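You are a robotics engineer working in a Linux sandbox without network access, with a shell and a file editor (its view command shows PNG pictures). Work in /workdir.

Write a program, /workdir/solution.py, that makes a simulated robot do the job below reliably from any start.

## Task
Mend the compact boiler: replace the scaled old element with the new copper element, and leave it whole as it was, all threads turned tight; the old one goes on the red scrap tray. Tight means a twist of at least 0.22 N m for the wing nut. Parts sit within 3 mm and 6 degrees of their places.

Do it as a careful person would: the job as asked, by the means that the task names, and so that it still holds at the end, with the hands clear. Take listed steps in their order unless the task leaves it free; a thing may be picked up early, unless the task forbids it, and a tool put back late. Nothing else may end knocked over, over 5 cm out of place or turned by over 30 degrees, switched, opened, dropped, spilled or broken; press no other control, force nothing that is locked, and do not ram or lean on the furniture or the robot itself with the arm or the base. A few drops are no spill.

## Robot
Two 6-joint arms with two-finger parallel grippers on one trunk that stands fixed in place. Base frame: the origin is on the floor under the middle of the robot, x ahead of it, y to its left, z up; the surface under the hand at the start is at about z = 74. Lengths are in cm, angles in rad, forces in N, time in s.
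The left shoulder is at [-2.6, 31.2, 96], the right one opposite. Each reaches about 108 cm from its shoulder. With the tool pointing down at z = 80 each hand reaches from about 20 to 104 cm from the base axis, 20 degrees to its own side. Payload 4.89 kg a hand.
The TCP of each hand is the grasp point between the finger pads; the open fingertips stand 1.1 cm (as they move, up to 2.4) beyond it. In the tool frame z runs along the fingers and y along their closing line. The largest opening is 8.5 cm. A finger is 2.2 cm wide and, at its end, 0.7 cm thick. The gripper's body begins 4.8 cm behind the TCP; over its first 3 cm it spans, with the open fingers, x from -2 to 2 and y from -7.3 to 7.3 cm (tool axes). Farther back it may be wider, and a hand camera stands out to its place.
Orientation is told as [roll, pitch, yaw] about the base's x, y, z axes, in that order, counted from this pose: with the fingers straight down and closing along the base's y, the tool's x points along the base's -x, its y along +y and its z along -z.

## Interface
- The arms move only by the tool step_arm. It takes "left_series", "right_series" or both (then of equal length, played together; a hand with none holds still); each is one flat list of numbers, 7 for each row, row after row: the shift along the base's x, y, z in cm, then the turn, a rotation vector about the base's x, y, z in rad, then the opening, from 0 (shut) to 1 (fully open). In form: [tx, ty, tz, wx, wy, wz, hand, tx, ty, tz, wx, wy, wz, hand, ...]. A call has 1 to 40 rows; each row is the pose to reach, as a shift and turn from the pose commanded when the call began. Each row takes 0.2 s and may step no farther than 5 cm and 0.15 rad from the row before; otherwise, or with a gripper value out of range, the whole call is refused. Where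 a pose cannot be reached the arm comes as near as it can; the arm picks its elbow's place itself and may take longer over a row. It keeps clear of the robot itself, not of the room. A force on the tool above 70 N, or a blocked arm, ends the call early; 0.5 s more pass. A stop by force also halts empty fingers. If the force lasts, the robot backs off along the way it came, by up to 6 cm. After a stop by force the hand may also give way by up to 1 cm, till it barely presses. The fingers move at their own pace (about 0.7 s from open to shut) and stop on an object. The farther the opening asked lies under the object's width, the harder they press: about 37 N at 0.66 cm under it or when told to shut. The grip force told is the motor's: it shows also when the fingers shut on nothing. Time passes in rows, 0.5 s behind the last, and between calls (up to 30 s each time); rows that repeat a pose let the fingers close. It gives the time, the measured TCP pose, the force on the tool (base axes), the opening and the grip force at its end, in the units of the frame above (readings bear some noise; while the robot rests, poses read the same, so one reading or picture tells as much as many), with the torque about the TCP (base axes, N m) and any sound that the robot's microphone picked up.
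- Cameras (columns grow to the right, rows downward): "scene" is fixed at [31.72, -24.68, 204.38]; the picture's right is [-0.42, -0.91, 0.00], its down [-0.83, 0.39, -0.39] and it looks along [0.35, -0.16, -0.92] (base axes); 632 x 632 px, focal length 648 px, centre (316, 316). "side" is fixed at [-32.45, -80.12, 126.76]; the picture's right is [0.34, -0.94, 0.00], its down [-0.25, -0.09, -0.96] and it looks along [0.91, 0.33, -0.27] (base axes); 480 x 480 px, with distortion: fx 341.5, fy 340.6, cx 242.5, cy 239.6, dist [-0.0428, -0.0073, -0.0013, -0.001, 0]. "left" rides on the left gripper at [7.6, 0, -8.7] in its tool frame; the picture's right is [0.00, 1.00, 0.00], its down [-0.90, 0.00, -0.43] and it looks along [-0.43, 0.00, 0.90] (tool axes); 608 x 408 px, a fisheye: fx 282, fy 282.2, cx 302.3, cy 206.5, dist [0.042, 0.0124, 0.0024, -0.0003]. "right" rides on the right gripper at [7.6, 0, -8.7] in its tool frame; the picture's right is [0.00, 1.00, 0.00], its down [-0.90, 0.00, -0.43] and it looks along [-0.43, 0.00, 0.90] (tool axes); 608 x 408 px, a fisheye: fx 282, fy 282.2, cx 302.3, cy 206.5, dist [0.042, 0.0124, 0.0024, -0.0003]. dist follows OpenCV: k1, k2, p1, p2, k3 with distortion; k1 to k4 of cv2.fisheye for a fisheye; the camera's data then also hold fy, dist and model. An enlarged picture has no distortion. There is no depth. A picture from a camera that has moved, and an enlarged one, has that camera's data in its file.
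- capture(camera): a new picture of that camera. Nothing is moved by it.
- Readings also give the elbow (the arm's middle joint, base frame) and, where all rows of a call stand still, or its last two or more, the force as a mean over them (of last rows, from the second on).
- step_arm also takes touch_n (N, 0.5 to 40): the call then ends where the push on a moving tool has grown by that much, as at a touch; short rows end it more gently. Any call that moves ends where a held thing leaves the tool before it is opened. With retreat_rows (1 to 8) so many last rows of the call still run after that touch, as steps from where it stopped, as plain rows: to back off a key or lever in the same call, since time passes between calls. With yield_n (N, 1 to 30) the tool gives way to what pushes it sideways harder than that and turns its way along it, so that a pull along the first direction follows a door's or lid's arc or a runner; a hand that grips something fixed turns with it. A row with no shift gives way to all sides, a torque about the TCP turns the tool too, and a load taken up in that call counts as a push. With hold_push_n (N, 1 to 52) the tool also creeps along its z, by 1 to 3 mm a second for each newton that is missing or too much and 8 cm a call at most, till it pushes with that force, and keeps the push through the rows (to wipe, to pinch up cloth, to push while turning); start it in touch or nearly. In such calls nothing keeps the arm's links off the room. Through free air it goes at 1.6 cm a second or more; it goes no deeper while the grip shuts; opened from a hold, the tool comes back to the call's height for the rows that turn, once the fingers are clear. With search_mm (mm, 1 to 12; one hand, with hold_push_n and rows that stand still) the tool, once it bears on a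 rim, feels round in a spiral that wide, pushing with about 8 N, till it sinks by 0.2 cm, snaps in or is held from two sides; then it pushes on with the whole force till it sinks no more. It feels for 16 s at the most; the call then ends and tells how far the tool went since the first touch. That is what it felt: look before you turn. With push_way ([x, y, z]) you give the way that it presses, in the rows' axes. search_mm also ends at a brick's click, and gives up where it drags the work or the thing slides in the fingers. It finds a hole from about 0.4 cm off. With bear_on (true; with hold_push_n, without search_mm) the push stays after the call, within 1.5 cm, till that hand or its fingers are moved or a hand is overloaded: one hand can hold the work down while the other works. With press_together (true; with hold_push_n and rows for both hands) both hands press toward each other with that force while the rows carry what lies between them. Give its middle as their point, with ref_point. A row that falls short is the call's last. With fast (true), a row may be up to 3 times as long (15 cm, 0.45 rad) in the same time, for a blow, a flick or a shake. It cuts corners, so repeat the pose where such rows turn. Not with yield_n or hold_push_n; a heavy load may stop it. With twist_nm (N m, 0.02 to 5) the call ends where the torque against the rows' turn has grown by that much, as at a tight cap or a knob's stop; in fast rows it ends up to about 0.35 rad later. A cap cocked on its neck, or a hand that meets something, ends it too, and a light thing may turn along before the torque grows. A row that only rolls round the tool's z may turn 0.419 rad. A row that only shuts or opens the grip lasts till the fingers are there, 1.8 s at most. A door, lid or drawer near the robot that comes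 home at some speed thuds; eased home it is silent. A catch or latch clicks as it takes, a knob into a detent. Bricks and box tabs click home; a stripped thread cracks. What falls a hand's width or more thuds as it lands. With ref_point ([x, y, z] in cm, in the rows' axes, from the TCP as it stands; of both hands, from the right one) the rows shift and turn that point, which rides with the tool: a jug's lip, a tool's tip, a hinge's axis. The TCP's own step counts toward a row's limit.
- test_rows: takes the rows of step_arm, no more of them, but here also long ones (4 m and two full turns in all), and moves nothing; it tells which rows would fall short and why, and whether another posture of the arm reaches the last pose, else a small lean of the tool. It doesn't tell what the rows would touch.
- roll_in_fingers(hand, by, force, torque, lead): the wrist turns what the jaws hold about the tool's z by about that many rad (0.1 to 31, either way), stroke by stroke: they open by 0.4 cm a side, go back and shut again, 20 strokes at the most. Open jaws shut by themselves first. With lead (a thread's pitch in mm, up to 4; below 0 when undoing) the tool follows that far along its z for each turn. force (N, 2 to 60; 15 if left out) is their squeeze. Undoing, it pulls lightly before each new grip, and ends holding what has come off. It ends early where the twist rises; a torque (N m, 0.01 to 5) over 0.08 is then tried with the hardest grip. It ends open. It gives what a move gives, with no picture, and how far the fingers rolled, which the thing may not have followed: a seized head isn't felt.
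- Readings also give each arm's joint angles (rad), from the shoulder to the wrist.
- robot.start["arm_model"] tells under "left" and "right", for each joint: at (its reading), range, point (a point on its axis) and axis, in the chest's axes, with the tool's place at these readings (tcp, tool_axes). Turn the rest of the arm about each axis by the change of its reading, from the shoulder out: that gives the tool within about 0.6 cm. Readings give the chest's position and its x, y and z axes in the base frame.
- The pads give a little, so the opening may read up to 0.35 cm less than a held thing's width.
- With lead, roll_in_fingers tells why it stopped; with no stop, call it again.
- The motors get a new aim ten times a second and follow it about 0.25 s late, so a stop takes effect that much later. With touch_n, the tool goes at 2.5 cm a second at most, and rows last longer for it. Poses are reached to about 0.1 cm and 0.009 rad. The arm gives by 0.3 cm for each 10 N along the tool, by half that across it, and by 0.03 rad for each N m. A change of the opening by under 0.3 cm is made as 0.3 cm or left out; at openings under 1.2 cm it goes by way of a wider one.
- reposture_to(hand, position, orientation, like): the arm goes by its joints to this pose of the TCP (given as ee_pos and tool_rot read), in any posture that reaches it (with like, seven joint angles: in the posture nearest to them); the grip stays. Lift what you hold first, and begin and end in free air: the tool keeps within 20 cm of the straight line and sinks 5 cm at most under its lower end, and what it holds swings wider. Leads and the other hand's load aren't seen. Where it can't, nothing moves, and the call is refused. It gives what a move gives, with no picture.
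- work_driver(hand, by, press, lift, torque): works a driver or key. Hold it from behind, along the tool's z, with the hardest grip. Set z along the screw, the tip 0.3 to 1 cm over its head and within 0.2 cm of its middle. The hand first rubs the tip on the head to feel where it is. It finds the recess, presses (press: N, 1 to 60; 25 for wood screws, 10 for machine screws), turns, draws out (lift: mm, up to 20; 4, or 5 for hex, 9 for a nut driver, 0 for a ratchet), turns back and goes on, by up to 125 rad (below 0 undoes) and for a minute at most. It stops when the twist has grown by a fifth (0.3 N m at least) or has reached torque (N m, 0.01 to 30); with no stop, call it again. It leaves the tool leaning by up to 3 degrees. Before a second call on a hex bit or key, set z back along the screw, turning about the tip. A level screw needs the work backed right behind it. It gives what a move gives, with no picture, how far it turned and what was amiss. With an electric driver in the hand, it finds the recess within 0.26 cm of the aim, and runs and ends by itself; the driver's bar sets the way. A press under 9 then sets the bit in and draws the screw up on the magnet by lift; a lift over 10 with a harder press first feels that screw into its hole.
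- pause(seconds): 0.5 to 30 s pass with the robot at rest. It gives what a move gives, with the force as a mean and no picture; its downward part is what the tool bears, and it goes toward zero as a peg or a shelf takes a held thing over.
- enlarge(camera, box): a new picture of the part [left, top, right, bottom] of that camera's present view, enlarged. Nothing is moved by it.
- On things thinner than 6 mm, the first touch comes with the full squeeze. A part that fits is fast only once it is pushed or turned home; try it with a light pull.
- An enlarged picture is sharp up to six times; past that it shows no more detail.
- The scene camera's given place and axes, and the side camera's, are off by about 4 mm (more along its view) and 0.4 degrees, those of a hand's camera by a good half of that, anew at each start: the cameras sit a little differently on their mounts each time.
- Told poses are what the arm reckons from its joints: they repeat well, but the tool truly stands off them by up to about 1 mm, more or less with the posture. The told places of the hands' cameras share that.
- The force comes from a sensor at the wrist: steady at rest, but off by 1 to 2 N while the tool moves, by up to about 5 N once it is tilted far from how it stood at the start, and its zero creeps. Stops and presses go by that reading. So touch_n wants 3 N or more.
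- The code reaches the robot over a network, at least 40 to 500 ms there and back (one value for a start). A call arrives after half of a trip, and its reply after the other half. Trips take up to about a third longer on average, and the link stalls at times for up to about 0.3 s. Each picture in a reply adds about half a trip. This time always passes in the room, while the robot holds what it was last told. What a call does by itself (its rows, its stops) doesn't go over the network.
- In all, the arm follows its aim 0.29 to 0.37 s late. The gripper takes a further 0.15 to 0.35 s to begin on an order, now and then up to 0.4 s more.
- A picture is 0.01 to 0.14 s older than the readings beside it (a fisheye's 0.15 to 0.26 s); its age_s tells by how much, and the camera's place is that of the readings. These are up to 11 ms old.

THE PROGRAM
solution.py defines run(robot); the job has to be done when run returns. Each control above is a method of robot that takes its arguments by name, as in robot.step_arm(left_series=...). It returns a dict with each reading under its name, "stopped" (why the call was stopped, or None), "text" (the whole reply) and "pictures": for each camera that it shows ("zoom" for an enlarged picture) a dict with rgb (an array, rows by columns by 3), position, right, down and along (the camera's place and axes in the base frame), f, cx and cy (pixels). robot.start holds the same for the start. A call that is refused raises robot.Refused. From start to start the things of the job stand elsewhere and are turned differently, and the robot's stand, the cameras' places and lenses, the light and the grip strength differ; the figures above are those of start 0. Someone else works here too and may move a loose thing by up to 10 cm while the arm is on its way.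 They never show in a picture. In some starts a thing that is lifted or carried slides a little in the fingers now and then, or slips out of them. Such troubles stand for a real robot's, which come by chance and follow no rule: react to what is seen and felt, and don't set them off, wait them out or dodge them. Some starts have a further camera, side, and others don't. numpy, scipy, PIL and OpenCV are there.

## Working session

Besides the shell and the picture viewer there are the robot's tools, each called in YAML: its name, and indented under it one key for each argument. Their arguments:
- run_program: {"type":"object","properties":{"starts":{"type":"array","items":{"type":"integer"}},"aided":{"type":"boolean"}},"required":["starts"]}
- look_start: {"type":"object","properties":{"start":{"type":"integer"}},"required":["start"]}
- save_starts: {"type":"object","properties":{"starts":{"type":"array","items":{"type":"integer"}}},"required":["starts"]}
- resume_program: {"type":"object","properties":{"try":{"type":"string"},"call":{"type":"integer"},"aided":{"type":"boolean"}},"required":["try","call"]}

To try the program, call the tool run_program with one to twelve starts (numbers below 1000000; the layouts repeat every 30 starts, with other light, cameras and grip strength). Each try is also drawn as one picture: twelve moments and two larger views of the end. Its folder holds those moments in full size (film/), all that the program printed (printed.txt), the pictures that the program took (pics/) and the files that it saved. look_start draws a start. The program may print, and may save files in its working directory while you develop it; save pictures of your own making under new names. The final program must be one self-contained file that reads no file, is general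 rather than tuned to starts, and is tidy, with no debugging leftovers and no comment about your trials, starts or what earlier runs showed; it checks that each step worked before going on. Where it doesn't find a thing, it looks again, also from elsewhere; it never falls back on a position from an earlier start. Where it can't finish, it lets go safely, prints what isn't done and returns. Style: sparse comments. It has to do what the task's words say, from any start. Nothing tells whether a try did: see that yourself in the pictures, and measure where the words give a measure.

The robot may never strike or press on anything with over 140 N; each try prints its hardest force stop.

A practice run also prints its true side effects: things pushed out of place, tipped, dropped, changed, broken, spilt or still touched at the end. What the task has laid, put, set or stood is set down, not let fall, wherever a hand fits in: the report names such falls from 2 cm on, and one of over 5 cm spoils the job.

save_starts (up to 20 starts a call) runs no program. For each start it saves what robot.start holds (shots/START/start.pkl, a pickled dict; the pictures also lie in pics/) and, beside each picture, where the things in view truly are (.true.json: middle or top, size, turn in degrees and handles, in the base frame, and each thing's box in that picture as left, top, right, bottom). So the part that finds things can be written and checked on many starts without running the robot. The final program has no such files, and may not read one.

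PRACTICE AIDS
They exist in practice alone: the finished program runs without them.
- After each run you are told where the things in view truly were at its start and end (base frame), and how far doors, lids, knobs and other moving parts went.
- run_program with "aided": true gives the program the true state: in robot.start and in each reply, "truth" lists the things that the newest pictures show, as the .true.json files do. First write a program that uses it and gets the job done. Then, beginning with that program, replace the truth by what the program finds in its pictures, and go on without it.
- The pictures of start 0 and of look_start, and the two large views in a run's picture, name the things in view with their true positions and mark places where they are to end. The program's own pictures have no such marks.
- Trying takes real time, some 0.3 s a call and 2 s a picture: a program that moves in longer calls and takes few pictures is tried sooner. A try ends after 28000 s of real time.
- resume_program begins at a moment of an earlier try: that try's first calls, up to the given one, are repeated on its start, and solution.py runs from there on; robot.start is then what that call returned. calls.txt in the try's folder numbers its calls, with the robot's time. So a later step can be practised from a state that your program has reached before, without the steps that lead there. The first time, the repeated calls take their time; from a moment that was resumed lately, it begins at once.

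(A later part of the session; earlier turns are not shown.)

```bash
cd /workdir; cat src/d_vision.py src/e_arm.py
```

```text
# ---------------------------------------------------------------- vision

MOUNT_SPREAD = np.array([0.3, 0.25, 0.35, 0.005, 0.005, 0.005])
SLOPES = 12


class View:
    """A picture with its camera; a hand camera's place is corrected by its arm's calibration."""

    def __init__(self, picture, arm=None):
        self.lens, self.arm, self.rgb = picture, arm, np.asarray(picture['rgb'])
        axes = np.array([picture[key] for key in ('right', 'down', 'along')], float).T
        left, _, right = np.linalg.svd(axes)
        self.told = pose(picture['position'], left @ right)
        self.tool = arm.pose if arm else np.eye(4)
        self.hand = [(fingers(round(arm.width, 1)), arm.pose)] if arm else []
        self.load = [(arm.part.shape, arm.pose @ arm.held)] if arm and arm.part else []
        self.fields = {}

    def mounted(self, mount):
        camera = pose(self.told[:3, 3], self.tool[:3, :3])
        return camera @ twist(mount) @ inv(camera) @ self.told

    @property
    def frame(self):
        return self.mounted(self.arm.mount) if self.arm else self.told

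    def project(self, points, frame=None):
        local = apply(inv(self.frame if frame is None else frame), points)
        return lens_pixels(self.lens, local)

    def contains(self, pixels, border=3):
        height, width = self.rgb.shape[:2]
        return ((pixels > border) & (pixels < (width - 1 - border, height - 1 - border))).all(axis=-1)

    def scale(self, point):
        """Pixels for each cm at this point."""
        return self.lens['f'] / max(apply(inv(self.frame), point)[2], 1.0)

    def field(self, level):
        """Squared colour gradient with doubled angle, at a level of the picture pyramid."""
        if level not in self.fields:
            image = np.log(self.rgb.astype(np.float32) + 14)
            for _ in range(level):
                image = cv2.pyrDown(image)
            image = cv2.GaussianBlur(image, (0, 0), 0.7 if level else 1.1)
            grey = image.mean(axis=2, keepdims=True)
            image = grey * 0.5 + (image - grey) * 1.5
            dx, dy = (cv2.Sobel(image, cv2.CV_32F, *order) / 8 for order in ((1, 0), (0, 1)))
            field = np.dstack([(dx * dx - dy * dy).sum(axis=2), (2 * dx * dy).sum(axis=2)])
            floor = max(0.012 ** 2, 6 * np.median(np.linalg.norm(field, axis=2)))
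            self.fields[level] = field / np.float32(floor)
        return self.fields[level]

    def votes(self, level, blur):
        """For each slope a picture of where such edges stand out, all stacked with gaps; hand and load are left out."""
        field = self.field(level)
        mask = np.ones(field.shape[:2], np.float32)
        for shape, T in self.hand + self.load:
            for corners in shape.corners:
                pixels = np.clip(self.project(apply(T, corners)) / 2 ** level, -4000, 4000).astype(np.int32)
                cv2.fillConvexPoly(mask, cv2.convexHull(pixels), 0)
        field = field * (cv2.erode(mask, None) / (np.linalg.norm(field, axis=2) + 2))[..., None]
        field = cv2.GaussianBlur(field, (0, 0), blur)
        layers = [np.maximum(field @ np.float32([math.cos(angle), math.sin(angle)]), -0.2)
                  for angle in np.arange(SLOPES) * 2 * math.pi / SLOPES]
        clutter = cv2.GaussianBlur(np.mean(layers, axis=0), (0, 0), 4 * blur)
        return np.vstack([np.pad(layer - clutter, ((0, len(layer)), (0, 0))) for layer in layers])

    def visible(self, shape, T, others=()):
        eye = self.frame[:3, 3]
        index = shape.edges(apply(inv(T), eye))
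        points = apply(T, shape.points[index])
        keep = self.contains(self.project(points))
        for other, place in [*others, *self.hand]:
            back = inv(place)
            keep[keep] = ~other.hides(apply(back, eye), apply(back, points[keep]))
        return index[keep]

    def exposure(self, shape, T, others):
        """The share of the shape's edges that are in the picture and behind nothing else."""
        facing = shape.edges(apply(inv(T), self.frame[:3, 3]))
        return shape.weights[self.visible(shape, T, others)].sum() / (shape.weights[facing].sum() + 1)

    def hues(self, shape, T, others):
        """Colours without their brightness, taken a little inside the shape's edges."""
        points = 0.7 * shape.points[self.visible(shape, T, others)] + 0.3 * shape.middle
        pixels = self.project(apply(T, points)).round().astype(int)
        columns, rows = pixels[self.contains(pixels)].T
        colours = np.log(cv2.blur(self.rgb, (5, 5))[rows, columns] + 14.0)
        return colours - colours.mean(axis=1, keepdims=True)

    def normals(self, points, ways):
        pixels = self.project(points)
        along = unit(self.project(points + 0.02 * ways) - pixels)
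        return pixels, along[:, ::-1] * (1, -1)

    def match(self, pixels, normals, blur):
        """For each sample the offset to the edge across it and the trust in that, both soft by blur pixels."""
        level = int(np.clip(math.log2(max(blur / 2.5, 1)), 0, 3))
        size = 2 ** level
        span = math.ceil(2.5 * blur / size) + 2
        steps = np.arange(-span, span + 1)
        grid = pixels[:, None] / size + normals[:, None] * steps[:, None]
        field = cv2.remap(self.field(level), grid.astype(np.float32), None, cv2.INTER_LINEAR)
        power = np.maximum((field * doubled(normals)[:, None]).sum(axis=2), 0)
        before, here, after = (np.sqrt(power[:, k:2 * span - 1 + k]) for k in range(3))
        peak = (here > before) & (here >= after)
        offsets = (steps[1:-1] + peak * 0.5 * (after - before) / np.maximum(2 * here - before - after, 1e-6)) * size
        votes = peak * here ** 2 / (here ** 2 + 1) * np.exp(-0.5 * (offsets / blur) ** 2)
        chosen = votes * np.sqrt(here)
        return (chosen * offsets).sum(axis=1) / (chosen.sum(axis=1) + 1e-9), votes.max(axis=1)


def lens_pixels(lens, local):
    x, y, z = np.moveaxis(local, -1, 0)
    k = lens.get('dist')
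    if lens.get('model') == 'fisheye':
        radius = np.hypot(x, y) + 1e-9
        angle = np.arctan2(radius, z)
        gain = angle * np.polyval([*k[3::-1], 1], angle ** 2) / radius
    else:
        gain = 1 / np.maximum(z, 1e-3)
        if k is not None:
            square = np.minimum((x * x + y * y) * gain ** 2, 2)
            gain = gain * (1 + k[0] * square + k[1] * square ** 2)
    return np.stack([lens['cx'] + lens['f'] * gain * x, lens['cy'] + lens.get('fy', lens['f']) * gain * y], axis=-1)


def doubled(normals):
    return np.c_[normals[:, 0] ** 2 - normals[:, 1] ** 2, 2 * normals[:, 0] * normals[:, 1]]


def twist(numbers):
    return pose(numbers[:3], rot(numbers[3:]))


def support(shape, T, views, others=(), strict=False):
    """The share of the expected edges that the pictures show.

    If strict, edges that fall together count once, and the weakest slope counts for half."""
    shares, weights = [0.0], [5.0]
    for view in views:
        index = view.visible(shape, T, others)
        if len(index):
            pixels, normals = view.normals(apply(T, shape.points[index]), shape.ways[index] @ T[:3, :3].T)
            trust = view.match(pixels, normals, max(1.0, shape.tolerance * view.scale(apply(T, shape.middle))))[1]
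            lengths = shape.weights[index]
            if strict:
                size = shape.radius * view.scale(apply(T, shape.middle)) / 8.5
                crowd = np.exp(-((pixels[:, None] - pixels) ** 2).sum(axis=2) / size ** 2) * (normals @ normals.T) ** 2
                lengths = lengths * np.median(crowd @ lengths) / (crowd @ lengths)
            slopes = (normals @ circle(1, count=16).T) ** 4 * lengths[:, None]
            share, weakest = trust @ lengths / lengths.sum(), (trust @ slopes / (slopes.sum(axis=0) + 2)).min()
            shares.append(math.sqrt(share * weakest) if strict else share)
            weights.append(lengths.sum())
    return np.average(shares, weights=weights)


def fit(shape, start, views, spread, reach, others=(), axes=None, calibrate=None):
    """Refines a pose on the edges within reach (cm). spread holds its six uncertainties in the given axes.

    With calibrate, that arm's camera mount is refined along with it."""
    axes = start if axes is None else axes
    rest = inv(axes) @ start
    mount = calibrate.mount.copy() if calibrate else np.zeros(6)
    numbers = np.r_[np.zeros(6), mount]
    sigma = np.r_[np.maximum(spread, 1e-5), MOUNT_SPREAD if calibrate else np.full(6, 1e-5)]
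    free = np.flatnonzero(sigma > 2e-5)

    def pixels_at(view, points, values):
        frame = view.mounted(values[6:]) if calibrate and view.arm is calibrate else None
        return view.project(apply(axes @ twist(values[:6]) @ rest, points), frame)

    T, chosen = start, None
    softness = [*np.geomspace(max(reach / 2, 0.04), 0.04, 3 + int(3 * math.log2(max(reach / 0.08, 1)))), 0.03, 0.03]
    for step, soft in enumerate(softness):
        if step % 3 == 0:
            chosen = [view.visible(shape, T, others) for view in views]
        H, g = np.diag(sigma[free] ** -2.0), -numbers[free] / sigma[free] ** 2
        for view, index in zip(views, chosen):
            if not len(index):
                continue
            points = shape.points[index]
            pixels, normals = view.normals(apply(T, points), shape.ways[index] @ T[:3, :3].T)
            blur = max(1.0, soft * view.scale(apply(T, shape.middle)))
            offsets, trust = view.match(pixels, normals, blur)
            J = np.array([((pixels_at(view, points, numbers + 1e-4 * np.eye(12)[k]) - pixels) * normals).sum(axis=1)
                          for k in free]) / 1e-4
            weight = trust * shape.weights[index] / (1.5 * blur) ** 2
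            H, g = H + (J * weight) @ J.T, g + J @ (weight * offsets)
        numbers[free] += np.linalg.solve(H, g)
        T = axes @ twist(numbers[:6]) @ rest
        if calibrate:
            calibrate.mount = numbers[6:].copy()
    return T, support(shape, T, views, others)


def ranked(finds):
    return sorted(finds, key=lambda found: -found[1])


def best(finds):
    return ranked(finds)[0]


def quadratic(points):
    terms = np.c_[np.ones(len(points)), points]
    return np.stack([terms[:, a] * terms[:, b] for a in range(4) for b in range(a, 4)], axis=1).astype(np.float32)


def rater(shape, places, step, view, ballot, offset):
    """A function that rates a stance at each of these places, which lie close together as the view sees them."""
    frame, middle = view.frame, places.mean(axis=0)
    probes = np.array(list(itertools.product((-0.4, 0, 0.4), repeat=3))) * (np.ptp(places, axis=0) + step)
    terms, solver = quadratic(places - middle), np.linalg.pinv(quadratic(probes))
    size = step * view.scale(middle + offset)
    level = int(np.clip(round(math.log2(max(size / 3, 1))), 0, 4))
    votes = ballot(level, max(0.5, round(1.5 * size / 2 ** level) / 5))

    def rate(stance):
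        index = shape.sketch((frame[:3, 3] - middle - stance[:3, 3]) @ stance[:3, :3])
        points = apply(stance, shape.points[index]) + middle
        ahead = points + 0.02 * shape.ways[index] @ stance[:3, :3].T
        pixels = view.project(np.vstack([points + probes[:, None], ahead[None]]), frame) / 2 ** level
        along = unit(pixels[-1] - pixels[len(probes) // 2])
        layer = np.round(np.arctan2(-along[:, 0], along[:, 1]) / math.pi * SLOPES) % SLOPES
        pixels[..., 1] += layer * (len(votes) // SLOPES)
        spots = terms @ (solver @ pixels[:-1].reshape(len(probes), -1)).astype(np.float32)
        seen = np.vstack([cv2.remap(votes, batch, None, cv2.INTER_NEAREST)
                          for batch in np.array_split(spots.reshape(len(places), -1, 2), 1 + len(places) // 30000)])
        slopes = np.float32(circle(1, count=8)[:4] @ along.T) ** 4
        shares = slopes / (slopes.sum(axis=1, keepdims=True) + 4) @ seen.T
        return shares.mean(axis=0) + shares.min(axis=0)

    return rate


def search(shape, stances, places, step, views, count, crowd=3):
    """So many of the best poses among all stances set at all places; no more than a crowd lie close together."""
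    raters = []
    for view in views:
        extent = np.linalg.norm(places.mean(axis=0) - view.frame[:3, 3]) / 2.2
        tiles = np.unique((places - places.min(axis=0)) // extent, axis=0, return_inverse=True)[1].ravel()
        ballot = functools.cache(view.votes)
        raters += [(members, rater(shape, places[members], step, view, ballot, apply(stances[0], shape.middle)))
                   for members in (np.flatnonzero(tiles == tile) for tile in range(tiles.max() + 1))]
    highest, choice = np.full(len(places), -np.inf), np.zeros(len(places), int)
    for row, stance in enumerate(stances):
        scores = np.zeros(len(places))
        for members, rate in raters:
            scores[members] += rate(stance)
        choice[scores > highest] = row
        highest = np.maximum(highest, scores)
    found = []
    for index in np.argsort(-highest)[:300 * count]:
        T = shifted(stances[choice[index]], places[index])
        near = [other for other in found if np.linalg.norm(apply(T - other, shape.middle)) < 7 * step]
        if len(near) < crowd and all(differ(T, other, 2.5 * step, 0.4) for other in near):
            found.append(T)
        if len(found) == count:
            break
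    return found


def grid(middle, span, step):
    steps = [np.arange(-round(half / step), round(half / step) + 1) * step for half in np.broadcast_to(span, 2)]
    return np.array([(x, y, 0) for x in steps[0] for y in steps[1]]) + middle


def stacked(places, span, step):
    return np.vstack([places + Z * height for height in swings(0, span, step)])
# ---------------------------------------------------------------- arms

WIDE, SPARE = 8.5, 0.4
Posture = collections.namedtuple('Posture', 'slack spin swing free joints')


def tool(position, yaw, leaning=np.zeros(3)):
    return pose(position, rot(leaning) @ rot(Z * yaw) @ DOWN)


def attitude(T):
    """Yaw and lean of a tool pose."""
    upright = T[:3, :3] @ DOWN
    return yaw_of(upright), lean(upright[:, 2])


def line(A, B, step, turn=0.14):
    distance, angle = gap(A, B)
    count = max(1, math.ceil(max(distance / step, angle / turn)))
    return [between(A, B, k / count) for k in range(1, count + 1)]


def polyline(poses, step):
    return [T for A, B in zip(poses, poses[1:]) for T in line(A, B, step)]


def strides(A, B):
    """The fewest rows from A to B; a pure roll may turn farther in one."""
    rolls = A[:3, 2] @ B[:3, 2] > math.cos(0.002) and gap(A, B)[0] < 0.09
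    return line(A, B, 4.9, 0.41 if rolls else 0.145)


class Arm:
    """aim and jaw are what was last commanded; held is the pose of the gripped part in the tool frame."""

    def __init__(self, robot, side):
        start = robot.start
        self.robot, self.side, self.sign = robot, side, 1 if side == 'left' else -1
        self.base = start['chest position'] + np.array(start['arm_model'][side]['point'][0]) @ start['chest axes']
        self.home = tool((32, 28 * self.sign, 122), 0)
        self.sounds = set()
        self.read(start)
        self.aim, self.jaw = self.pose, WIDE
        self.lens = start['pictures'][side]
        self.camera = inv(self.pose) @ View(self.lens).told
        self.mount, self.gauges = np.zeros(6), set()
        self.part = self.grip = self.held = None

    def read(self, reply):
        roll, pitch, yaw = reply[self.side + '_tool_rot']
        self.pose = pose(reply[self.side + '_ee_pos'], rot(Z * yaw) @ rot(Y * pitch) @ rot(X * roll) @ DOWN)
        self.force, self.torque = (np.array(reply[self.side + key]) for key in ('_ft_force', '_ft_torque'))
        self.width, self.text = reply[self.side + '_opening'], reply['text']
        self.sounds.update(re.findall(r'\w+', self.text.partition('heard:')[2].partition('\n')[0]))

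    def posture(self, T):
        """For one tool pose or many: the reach to spare, the last and the first joint's angle, the wrist's joints."""
        ahead = T[..., :3, 2]
        wrist = T[..., :3, 3] - 24.2 * ahead
        x, y, _ = np.moveaxis(wrist - self.base, -1, 0)
        swing = np.arctan2(y, x) + self.sign * np.arcsin(13.4 / np.maximum(np.hypot(x, y), 13.4))
        across = np.stack([-np.sin(swing), np.cos(swing), 0 * swing], axis=-1)
        link = np.cross(ahead, across)
        knuckle = wrist - 10 * unit(link)
        forearm = knuckle + self.sign * 13.4 * across
        slack = 81.69 - np.linalg.norm(forearm - self.base, axis=-1)
        spin = np.arctan2(-(link * T[..., :3, 1]).sum(-1), -(link * T[..., :3, 0]).sum(-1))
        free = (np.abs(spin) < 2.9) & (np.linalg.norm(link, axis=-1) > 0.4)
        return Posture(slack, spin, swing, free, (wrist, knuckle, forearm))

    def reaches(self, T):
        posture = self.posture(T)
        return posture.free and posture.slack > 0.5 * SPARE

    def eased(self, T):
        """The pose, leant towards the robot as far as is needed to reach it."""
        axis = unit(np.cross(T[:3, 3] - self.base, Z))
        for _ in range(12):
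            lack = SPARE - self.posture(T).slack
            if lack <= 0:
                break
            T = turned(T, axis * (min(lack, 3) / 30 + 0.002), T[:3, 3])
        return T

    def sweep(self, A, B):
        """Poses from A to B, turning the way round that the last joint can follow."""
        (yaw, leaning), (last_yaw, last_leaning) = attitude(A), attitude(B)
        first, last = self.posture(A), self.posture(B)
        turn = last.spin + last.swing - first.spin - first.swing
        turn += wrap(last_yaw - yaw - turn)
        count = 1 + int(max(gap(A, B)[0] / 3, (abs(turn) + np.linalg.norm(last_leaning - leaning)) / 0.13))
        return [tool(A[:3, 3] + (B - A)[:3, 3] * share, yaw + turn * share, leaning + (last_leaning - leaning) * share)
                for share in np.linspace(0, 1, count + 1)]

    def body(self, T, opening, loaded=True):
        joints = [(JOINT, pose(place)) for place in self.posture(T).joints]
        load = [(self.part.shape, T @ self.held)] if self.part and loaded else []
        return [*load, (fingers(round(opening, 1)), T), (WRIST, T), *joints]

    def play(self, rows, **options):
        """Runs rows of pose and opening, and tells whether they were cut short."""
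        rows = [(T, jaw) for (A, _), (B, jaw) in zip([(self.aim, 0), *rows], rows) for T in strides(A, B)]
        for first in range(0, len(rows), 40):
            series, last = [], np.zeros(3)
            for T, jaw in rows[first:first + 40]:
                turn = rotvec(T[:3, :3] @ self.aim[:3, :3].T)
                last = min(turn, turn - 2 * math.pi * unit(turn), key=lambda way: np.linalg.norm(way - last))
                series += [*(T - self.aim)[:3, 3], *last, jaw / WIDE]
            reply = self.robot.step_arm(**{self.side + '_series': [float(number) for number in series]}, **options)
            self.read(reply)
            short = bool(reply['stopped']) or 'out of reach' in self.text or 'would meet' in self.text
            self.aim, self.jaw = self.pose if short or 'hold_push_n' in options else T, jaw
            if self.part and jaw == 0 and (self.width < 0.6 * self.grip.width or 'left the' in self.text):
                self.drop()
            if short:
                return True
        return False

    def drop(self):
        part, self.part = self.part, None
        part.T, part.seen = self.pose @ self.held, False
        raise Trouble(f'the {part.name} slipped out of the fingers')

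    def follow(self, poses, step=3.0, jaw=None, hold=1, **options):
        rows = polyline([self.aim, *poses], step)
        return self.play([(T, self.jaw if jaw is None else jaw) for T in rows + rows[-1:] * hold], **options)

    def go(self, goal, step=3.0, **options):
        return self.follow([self.eased(T) for T in line(self.aim, goal, step)], step * 1.01, **options)

    def nudge(self, shift, step=0.5, **options):
        return self.go(shifted(self.aim, shift), step, **options)

    def approach(self, goals, step=0.5, **options):
        """Goes from goal to goal, each time making up for what the arm has fallen short."""
        for goal in goals:
            self.aim = self.pose
            if self.go(goal, step, hold=0, **options):
                return True
        return False

    def set_jaw(self, opening):
        self.play([(self.aim, opening)])

    def preview(self, T):
        """A view that tells what the open hand's camera would have in sight at this pose."""
        view = View(self.lens)
        view.told, view.hand = T @ self.camera, [(fingers(WIDE), T)]
        return view

    def look(self, points):
        """A picture from where the hand is, enlarged round these points."""
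        pixels = lens_pixels(self.lens, apply(inv(self.pose @ self.camera), points))
        size = np.array(self.lens['rgb'].shape[1::-1])
        low, high = np.clip(pixels.min(axis=0), 0, size), np.clip(pixels.max(axis=0), 0, size)
        side = max(100, (high - low).max() + 30)
        if side > 360:
            return View(self.robot.capture(camera=self.side)['pictures'][self.side], self)
        corner = np.clip((low + high - side) / 2, 0, size - side)
        box = [int(edge) for edge in (*corner, *(corner + side))]
        return View(self.robot.enlarge(camera=self.side, box=box)['pictures']['zoom'], self)
```

```bash
cd /workdir; cat src/f_things.py; cat dev/x_drop.py dev/x4.py dev/hooks.py dev/show.sh
```

```text
# ---------------------------------------------------------------- things

# A grip that costs MAKESHIFT or more only serves to right a part that has fallen over.
Grip = collections.namedtuple('Grip', 'pose width opening cost')
# stops are the heights over the place at which the hand halts; play is how far over it a first touch may come.
Place = collections.namedtuple('Place', 'base pose stops play cost')
Way = collections.namedtuple('Way', 'arm grip place')
NUT_GAP, HUB, MAKESHIFT, ROUGH = 2.8, 1.47, 0.3, 2.0
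QUARTER = math.pi / 2
ROUND = np.arange(24) * math.pi / 12
BOTH, ACROSS = (0, math.pi), (-QUARTER, QUARTER)
SIDEWAYS = np.roll(np.eye(3), 1, axis=0)


def grips(contact, depth, width, opening, yaws, tilts=(0,), cost=0.0):
    """The pads close on the contact pose along its y, and the fingertips reach past it by the depth."""
    return [Grip(contact @ flat(0, 0, 0, yaw) @ pose(R=rot(Y * angle) @ DOWN) @ flat(0, 0, depth - fingertip(width)),
                 width, opening, cost) for yaw in yaws for angle in tilts]


def cover_grips():
    found = grips(flat(0, 0, 7.5), 0.6, 2.6, 5.0, ACROSS)
    found += grips(flat(0, 0, 7.7), 0.4, 2.6, 5.0, ACROSS, swings(0.2, 0.6, 0.2), 0.25)
    found += grips(flat(0, 0, 8.2), 0.5, 2.6, 5.0, ACROSS, swings(0.8, 1.0, 0.2), 0.4)
    for side, y in itertools.product((-1, 1), (-4, 0, 4)):
        found += grips(flat(5.2 * side, y, 0.6), 0.9, 0.3, 1.8, ACROSS, swings(2.1, math.pi, 0.17), 0.8)
        found += grips(flat(0, 0, 0, QUARTER * (1 - side)) @ pose((4.9, y, 3.3), SIDEWAYS), 0.9, 6.7, WIDE, BOTH,
                       swings(0, 0.9, 0.15), 1.0)
    return found


def thermostat_grips():
    found = grips(flat(0, 0, 1.0), 1.5, 4.0, 5.4, ROUND, swings(0, 0.6, 0.15))
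    found += grips(flat(0, 0, 1.0), 0.9, 4.0, 5.4, ROUND, swings(0, 2.6, 0.2), 0.25)
    for yaw in ROUND:
        found += grips(flat(0, 0, 0, yaw) @ pose((1.2, 0, 1.0), SIDEWAYS), 0.6, 1.97, 3.4, BOTH, cost=0.8)
    for height in -2.2, -6.0:
        found += grips(flat(0, 0, height), 0.5, 0.6, 2.2, ROUND, swings(0.9, 3.0, 0.35), 0.6 - height / 10)
    return found


def nut_grips():
    found = [grip for angle in swings(0, 0.2, 0.1)
             for grip in grips(flat(0, 0, 0.6 + abs(angle)), 0.35, HUB, NUT_GAP, ACROSS, (angle,))]
    found += grips(flat(0, 0, 0.55), 0.3, HUB, 2.4, ACROSS, swings(0.4, 3.0, 0.26), 0.3)
    for depth, roll in itertools.product((0.5, 0.3, 0.12), (0, -0.33, 0.33)):
        found += grips(flat(0, 0, 1.6, roll), depth, 3.5, 4.5, BOTH, swings(0, 3.0, 0.175), 1.0 - depth + abs(roll))
    for y in -1.3, 1.3:
        found += grips(flat(0, y, 1.5), 0.35, 0.36, 1.6, ACROSS, swings(0, 3.0, 0.26), 1.0)
    return found


def frame_grips():
    found = grips(flat(0, 0, 0.8), 0.55, 5.6, 7.0, ACROSS)
    for y in -4.5, 0, 4.5:
        found += grips(flat(0, y, 0.7), 0.4, 5.6, 7.0, ACROSS, swings(0, math.pi, math.pi / 10), 0.5)
    return found


def element_grips():
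    found = grips(flat(0, 0, 2.1), 1.25, 2.16, 3.3, ROUND, swings(0, 0.15, 0.15))
    found += grips(flat(0, 0, 2.15), 0.8, 2.16, 3.3, ROUND, swings(0, 0.6, 0.15), 0.15)
    for quarter in range(4):
        side = flat(0, 0, 0, quarter * QUARTER)
        found += grips(side @ pose((4.9 if quarter % 2 else 2.7, 0, 0.25), SIDEWAYS), 1.0, 0.5, 2.6, BOTH,
                       swings(0, 0.9, 0.15), 0.3)
    for height in -4.5, -6.6:
        found += grips(flat(0, 0, height), 1.8, 6.7, WIDE, BOTH, swings(1.0, 3.1, 0.15), 0.6)
        for y in -2.9, 2.9:
            found += grips(flat(0, y, height), 1.0, 3.46, 5.2, ACROSS, swings(1.0, 3.1, 0.15), 0.6)
    for x in -1.35, 1.35:
        for contact in pose((x, 0, -8.82), rot(X * QUARTER)), flat(x, -2.95, -4.8), flat(x, 2.95, -4.8):
            found += grips(contact, 0.8, 0.76, 1.9, ROUND, swings(0.7, 2.5, 0.22), 1.2)
    return found


def tumbled(period, step=0.31):
    """Rotations that cover all ways in which a thing can lie."""
    return [rot(Z * way) @ rot(Y * angle) @ rot(Z * spin) for angle in np.linspace(0, math.pi, 11)
            for way in np.linspace(0, 2 * math.pi, max(1, round(2 * math.pi * math.sin(angle) / step)), False)
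            for spin in np.linspace(0, period, max(1, round(period / step)), False)]


class Thing:
    """T is its pose in the base frame; seen tells whether it is believed to be there, fixed that it is not loose.

    least is the share of its edges that a picture has to show. It repeats after a turn by period, 0 if it is round.
    It belongs in its seats and waits at its spots. If it is all of one colour, tint holds that."""

    def __init__(self, name, shape, least, period=math.pi, fixed=False):
        self.name, self.shape, self.least, self.period = name, shape, least, period
        self.T, self.seen, self.fixed, self.leniency = None, True, fixed, 1.0
        self.seats, self.spots, self.turns, self.tint = [], [], (0,), None
        self.attitudes = self.usual = [rot(Z * yaw) for yaw in np.arange(0, period + 0.01, 0.12)]

    def points(self):
        return apply(self.T, self.shape.hull)

    def middle(self):
        return apply(self.T, self.shape.middle)

    def centred(self, R):
        return pose(-R @ self.shape.middle, R)

    def standing(self, R):
        """The pose in which it rests on the origin."""
        return shifted(self.centred(R), -Z * apply(self.centred(R), self.shape.hull)[:, 2].min())

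    def likeness(self, T, views, others):
        if self.tint is None:
            return 1.0
        errors = np.linalg.norm(np.vstack([view.hues(self.shape, T, others) for view in views]) - self.tint, axis=1)
        return (np.exp(-(errors / 0.2) ** 4).sum() / (len(errors) + 1)) ** 2

    def adopt(self, T):
        """Takes over the pose, or that one of its look-alikes which is nearest to the last."""
        spin = heading((inv(self.T) @ T)[:, 0])
        self.T = T @ flat(0, 0, 0, (wrap(spin, self.period) if self.period else 0) - spin)

    def sockets(self):
        return [place for place in self.seats + self.spots if place.stops[1:]]

    def seated(self):
        seat = place_under(self.T, self.seats)
        if not seat:
            return False
        height = (self.T - site(seat))[2, 3]
        return abs(height) < seat.play and not differ(self.T, shifted(site(seat), Z * height), 0.6, 0.2)


class Part(Thing):
    """Set down on one of its sides, it is on the way to being upright. It may lean by sway when it is lifted."""

    def __init__(self, name, shape, least, ways, fastening=None, period=math.pi, sway=0.0, sides=()):
        super().__init__(name, shape, least, period)
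        self.grips, self.fastening, self.sway, self.sides = ways, fastening, sway, sides
        self.misses = []
        self.usual = self.usual + [rot(Z * yaw) @ R @ rot(Z * spin) for R in sides if tilt(R)
                                   for spin in {0, period / 2} for yaw in np.arange(0, 2 * math.pi, 0.16)]
        self.attitudes = self.usual + tumbled(period)

    def lift(self, T):
        """How far it has to rise straight up from this pose to be free."""
        place = place_under(T, self.sockets())
        return max(3.0, place.stops[0] - (T - site(place))[2, 3] if place else 0)

    def rough_grips(self):
        """Level pinches across the part as it lies, to get it out of a corner."""
        points, found = apply(self.T, self.shape.probes), []
        spread = self.shape.radius / 3
        upper = points[np.argsort(-points[:, 2])]
        for point in upper[np.unique(upper[:, :2] // spread, axis=0, return_index=True)[1]]:
            for yaw, angle in itertools.product(ROUND, swings(0, 0.6, 0.2)):
                tip = max(point[2] - 1.5, points[:, 2].min() + 0.25 + 1.15 * math.sin(abs(angle)))
                hand = flat(*point[:2], tip, yaw) @ pose(R=rot(Y * angle) @ DOWN)
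                x, y, z = apply(inv(hand), points).T
                y = y[(np.abs(x) < 1.0) & (z < -0.2) & (z > -3.8)]
                if len(y) > 8 and np.ptp(y) < 7:
                    hand = hand @ flat(0, (y.min() + y.max()) / 2, -fingertip(np.ptp(y)))
                    found.append(Grip(inv(self.T) @ hand, np.ptp(y), np.ptp(y) + 1.2, ROUGH + 20 / len(y) + 0.2 * np.ptp(y)))
        return found


def resting(base, spots, height, yaws, stance=np.eye(4), cost=0.0):
    return [Place(base, flat(x, y, height, yaw) @ stance, (2.5,), 0.7, cost + 0.05 * rank)
            for rank, (x, y) in enumerate(spots) for yaw in yaws]


def seats(base, y, height, yaws, stops, play, cost=0.0):
    """All turns but the first have that cost."""
    return [Place(base, flat(0, y, height, yaw), stops, play, cost * bool(yaw)) for yaw in yaws]


def site(place):
    return place.base.T @ place.pose


def place_under(T, places):
    near = [place for place in places if np.linalg.norm((site(place) - T)[:2, 3]) < 1.5]
    return min(near, key=lambda place: gap(site(place), T)[1], default=None)


def among(place, places):
    return any(place is other for other in places)

_RNG = []; _DROPS = collections.Counter()
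_travel, _play = Job.travel, Arm.play
def _t(s, goal, *a):
    if not _RNG: _RNG.append(np.random.default_rng(int(abs(s.robot.start['left_ee_pos'][0]) * 100) + _SEED))
    s.arm.inject = bool(s.arm.part) and _DROPS[s.arm.part.name] > 0
    try: _travel(s, goal, *a)
    finally: s.arm.inject = False
def _p(s, rows, **k):
    if not getattr(s, 'inject', False): return _play(s, rows, **k)
    s.inject = False; _DROPS[s.part.name] -= 1; cut = int(_RNG[0].integers(0, max(1, len(rows) - 5))); _S['troubles'] = -1
    _log('INJECT', s.part.name, cut, len(rows))
    _play(s, rows[:cut] + [(T, min(8.5, s.width + 1.0)) for T, _ in (rows + rows[-1:] * 4)[cut:cut + 4]]); s.set_jaw(0)
Job.travel, Arm.play = _t, _p
def _drop(name, n=1): _DROPS[name] += n
_SEED = 0

_steps0 = Job.steps
_PLAN = [('take the cover off', 'cover'), ('take the thermostat off', 'thermostat'), ('take the left wing nut off', 'left wing nut'),
         ('take the right wing nut off', 'right wing nut'), ('take the clamp frame off', 'clamp frame'), ('put the old element on the scrap tray', 'old element'),
         ('fit the new element', 'new element'), ('fit the clamp frame', 'clamp frame'), ('screw the left wing nut on', 'left wing nut'),
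         ('screw the right wing nut on', 'right wing nut'), ('fit the thermostat', 'thermostat'), ('fit the cover', 'cover')]
_WEIGHT = np.array([1.5, 1, .6, .6, 1.5, 1.5, .8, 1.5, .6, .6, 1, 1.5]); _COUNT = 3
def _steps4(self):
    _RNG.append(np.random.default_rng(int(self.robot.start['pictures']['scene']['rgb'].astype(int).sum()) % 100000 + _SEED))
    chosen = dict(_PLAN[k] for k in _RNG[0].choice(12, _COUNT, False, _WEIGHT / _WEIGHT.sum()))
    for step in _steps0(self):
        if step[0] in chosen: yield 'd', _drop, chosen[step[0]]
        yield step
Job.steps = _steps4
_MAXTROUBLE = 6

# ================================================================ development hooks
import pickle, sys, time, traceback
np.set_printoptions(precision=2, suppress=True, linewidth=220)
_LOG = open('log.txt', 'w'); _REC = []; _S = dict(call=0, t=0, truth={}, job=None)
def _log(*a): print(f"[{_S['call']:4d} {_S['t']:6.1f}]", *a, file=_LOG, flush=True)
_NAMES = {'cover': 'service cover', 'thermostat': 'stem thermostat', 'left wing nut': 'wing nut', 'right wing nut': 'wing nut', 'clamp frame': 'clamp frame',
          'old element': 'scaled old element', 'new element': 'new copper element', 'scrap tray': 'scrap tray', 'boiler': 'compact boiler'}
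class _Robot:
    def __init__(s, r): s.r = r; s.start = r.start; s.Refused = r.Refused; s.note(r.start)
    def note(s, rep):
        _S['t'] = rep.get('t', _S['t'])
        if rep.get('truth') is not None: _S['truth'] = rep['truth']
    def __getattr__(s, name):
        def call(**kw):
            rep = getattr(s.r, name)(**kw); _S['call'] += 1; s.note(rep)
            for p in (rep.get('pictures') or {}).values(): p['call'] = _S['pic'] = _S.get('pic', -1) + 1
            if name == 'step_arm':
                side = 'left' if 'left_series' in kw else 'right'; ser = kw[side + '_series']; job = _S['job']
                B = inv(job.board.T) if job and job.board.T is not None else np.eye(4)
                ex = [l for l in rep['text'].split('\n') if not l.startswith(('t:', 'left_', 'right_', 'chest', 'left joints', 'right joints'))]
                _log(f"   {side[0]} n={len(ser)//7} {({k: v for k, v in kw.items() if 'series' not in k}) or ''} p={apply(B, rep[side+'_ee_pos'])} r={np.array(rep[side+'_tool_rot'])}",
                     f"f={np.array(rep[side+'_ft_force'])} tz={rep[side+'_ft_torque'][2]} w={rep[side+'_opening']} g={rep[side+'_grasp_force']}", ' | '.join(ex).replace("; the commanded pose now lies on the row's line, as far along as the tool got", '')[:260])
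            return rep
        return call
def _vs(thing, T):
    c = [t for t in _S['truth'] or [] if t['name'] == _NAMES.get(thing.name) and 'centre' in t]
    if not c: return ''
    m = apply(T, thing.shape.middle); t = min(c, key=lambda t: np.linalg.norm(t['centre'] - m))
    return f"ERR {m - t['centre']} yaw {math.degrees(wrap(yaw_of(T) - math.radians(t['yaw'] + 90), math.pi)):.1f} tilt {math.degrees(tilt(T)):.1f}/{t.get('tilt')}"
_fit = fit; _LAST = []; _PICS = {}
def _names(): return {id(v): k for k, v in globals().items() if isinstance(v, Shape)}
def _vrec(v): return dict(call=v.lens.get('call'), tool=v.tool, width=v.width, mount=v.arm.mount.copy() if v.arm else None, lens=v.lens)
def fit(shape, start, views, spread, reach, others=(), axes=None, calibrate=None):
    T, seen = _fit(shape, start, views, spread, reach, others, axes, calibrate)
    names = _names()
    _LAST.append(dict(shape=names[id(shape)], start=start, T=T, seen=seen, spread=spread, reach=reach, axes=axes, others=[(names[id(s)], P) for s, P in others], views=[_vrec(v) for v in views]))
    return T, seen
_vinit = View.__init__
def _vi(s, picture, arm=None): _vinit(s, picture, arm); s.width = arm.width if arm else None
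View.__init__ = _vi
_OUT = open('fits.pkl', 'wb')
def _keep(r, kind, thing, job):
    r = dict(r, kind=kind, name=thing.name, truth=_S['truth'], call=_S['call'], board=job.board.T)
    r['views'] = [dict(v, lens=dict(v['lens'], rgb=cv2.imencode('.png', np.asarray(v['lens']['rgb']))[1] if kind in ('scan', 'measure') else None)) for v in r['views']]
    pickle.dump(r, _OUT); _OUT.flush()
def _wrap(name, who):
    f = getattr(Job, name)
    def g(s, *a, **k):
        del _LAST[:]; thing = who(s, *a)
        try: return f(s, *a, **k)
        finally:
            if _LAST:
                r = _LAST[-1] if name == 'calibrate' else max(_LAST, key=lambda r: r['seen']); _keep(r, name, thing, s)
                L = inv(s.board.T) @ r['T']; d = (r['T'] - _LAST[0]['start'])[:3, 3]
                _log(f"{name} {thing.name}: seen {r['seen']:.2f} at {L[:3,3]} yaw {math.degrees(yaw_of(L)):.1f} moved {d} {_vs(thing, r['T'])}", np.r_[s.arm.mount[:3], 100 * s.arm.mount[3:]] if name == 'calibrate' else '')
            else: _log(name, thing.name, 'hidden')
            del _LAST[:]
    setattr(Job, name, g)
_wrap('check', lambda s, t, *a: t); _wrap('check_grip', lambda s: s.arm.part); _wrap('calibrate', lambda s: s.boiler)
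_matches = Job.matches
def _m(s, thing, starts, views, *a):
    del _LAST[:]; t = time.process_time(); finds = _matches(s, thing, starts, views, *a); kind = 'measure' if sys._getframe(1).f_code.co_name == 'measure' else 'scan'
    if finds: _keep(dict(_LAST[0], T=finds[0][0], seen=finds[0][1]), kind, thing, s)
    _log(kind, thing.name, f'cpu {time.process_time() - t:.0f}', ' | '.join(f"{x:.2f} {apply(inv(s.board.T) @ T, thing.shape.middle)} t{tilt(T):.2f}" for T, x in finds[:4]), _vs(thing, finds[0][0]) if finds else '')
    del _LAST[:]; return finds
Job.matches = _m
def _say(name):
    f = getattr(Job, name)
    def g(s, *a, **k):
        _log('>>', name, *[x.name if isinstance(x, Thing) else (x.base.name, x.pose[:3, 3], round(tilt(x.pose), 2)) if isinstance(x, Place) else (x.width, x.cost) if isinstance(x, Grip) else '' for x in a])
        r = f(s, *a, **k)
        if name == 'lower': _log('<<', name, r, 'height', round(s.height_over(a[0]), 2), _vs(s.arm.part, s.arm.pose @ s.arm.held))
        return r
    setattr(Job, name, g)
for _n in ('pick', 'put', 'lower', 'press', 'unscrew', 'tighten', 'locate', 'let_go', 'shove'):
    if hasattr(Job, _n): _say(_n)
_jinit = Job.__init__
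def _ji(s, robot): _S['job'] = s; _jinit(s, robot)
Job.__init__ = _ji
_print = print
class _Limit(Exception): pass
def print(*a, **k):
    if 'file' not in k: _log('PRINT', *a); a = (f"[{_S['call']} {_S['t']}]", *a)
    _print(*a, **k)
    if 'file' not in k and 'Trying again' in str(a):
        _S['troubles'] = _S.get('troubles', 0) + 1 + 6 * ('not found' in str(a))
        if _S['troubles'] > _MAXTROUBLE: raise _Limit()
_MAXTROUBLE = 8
_run = run
def run(robot):
    try: _run(_Robot(robot))
    except _Limit: _print('dev limit')
    except Exception: _print(traceback.format_exc()[-900:])
#!/bin/bash
# show.sh run from to [all]
awk -v a=$2 -v b=$3 '{n=substr($0,2,4)+0; if(n>=a&&n<=b) print}' /workdir/runs/$1/log.txt | if [ -z "$4" ]; then grep -E -v " n=[0-9]+ .*g=[0-9.-]+ $"; else cat; fi | cut -c1-${5:-240}
```

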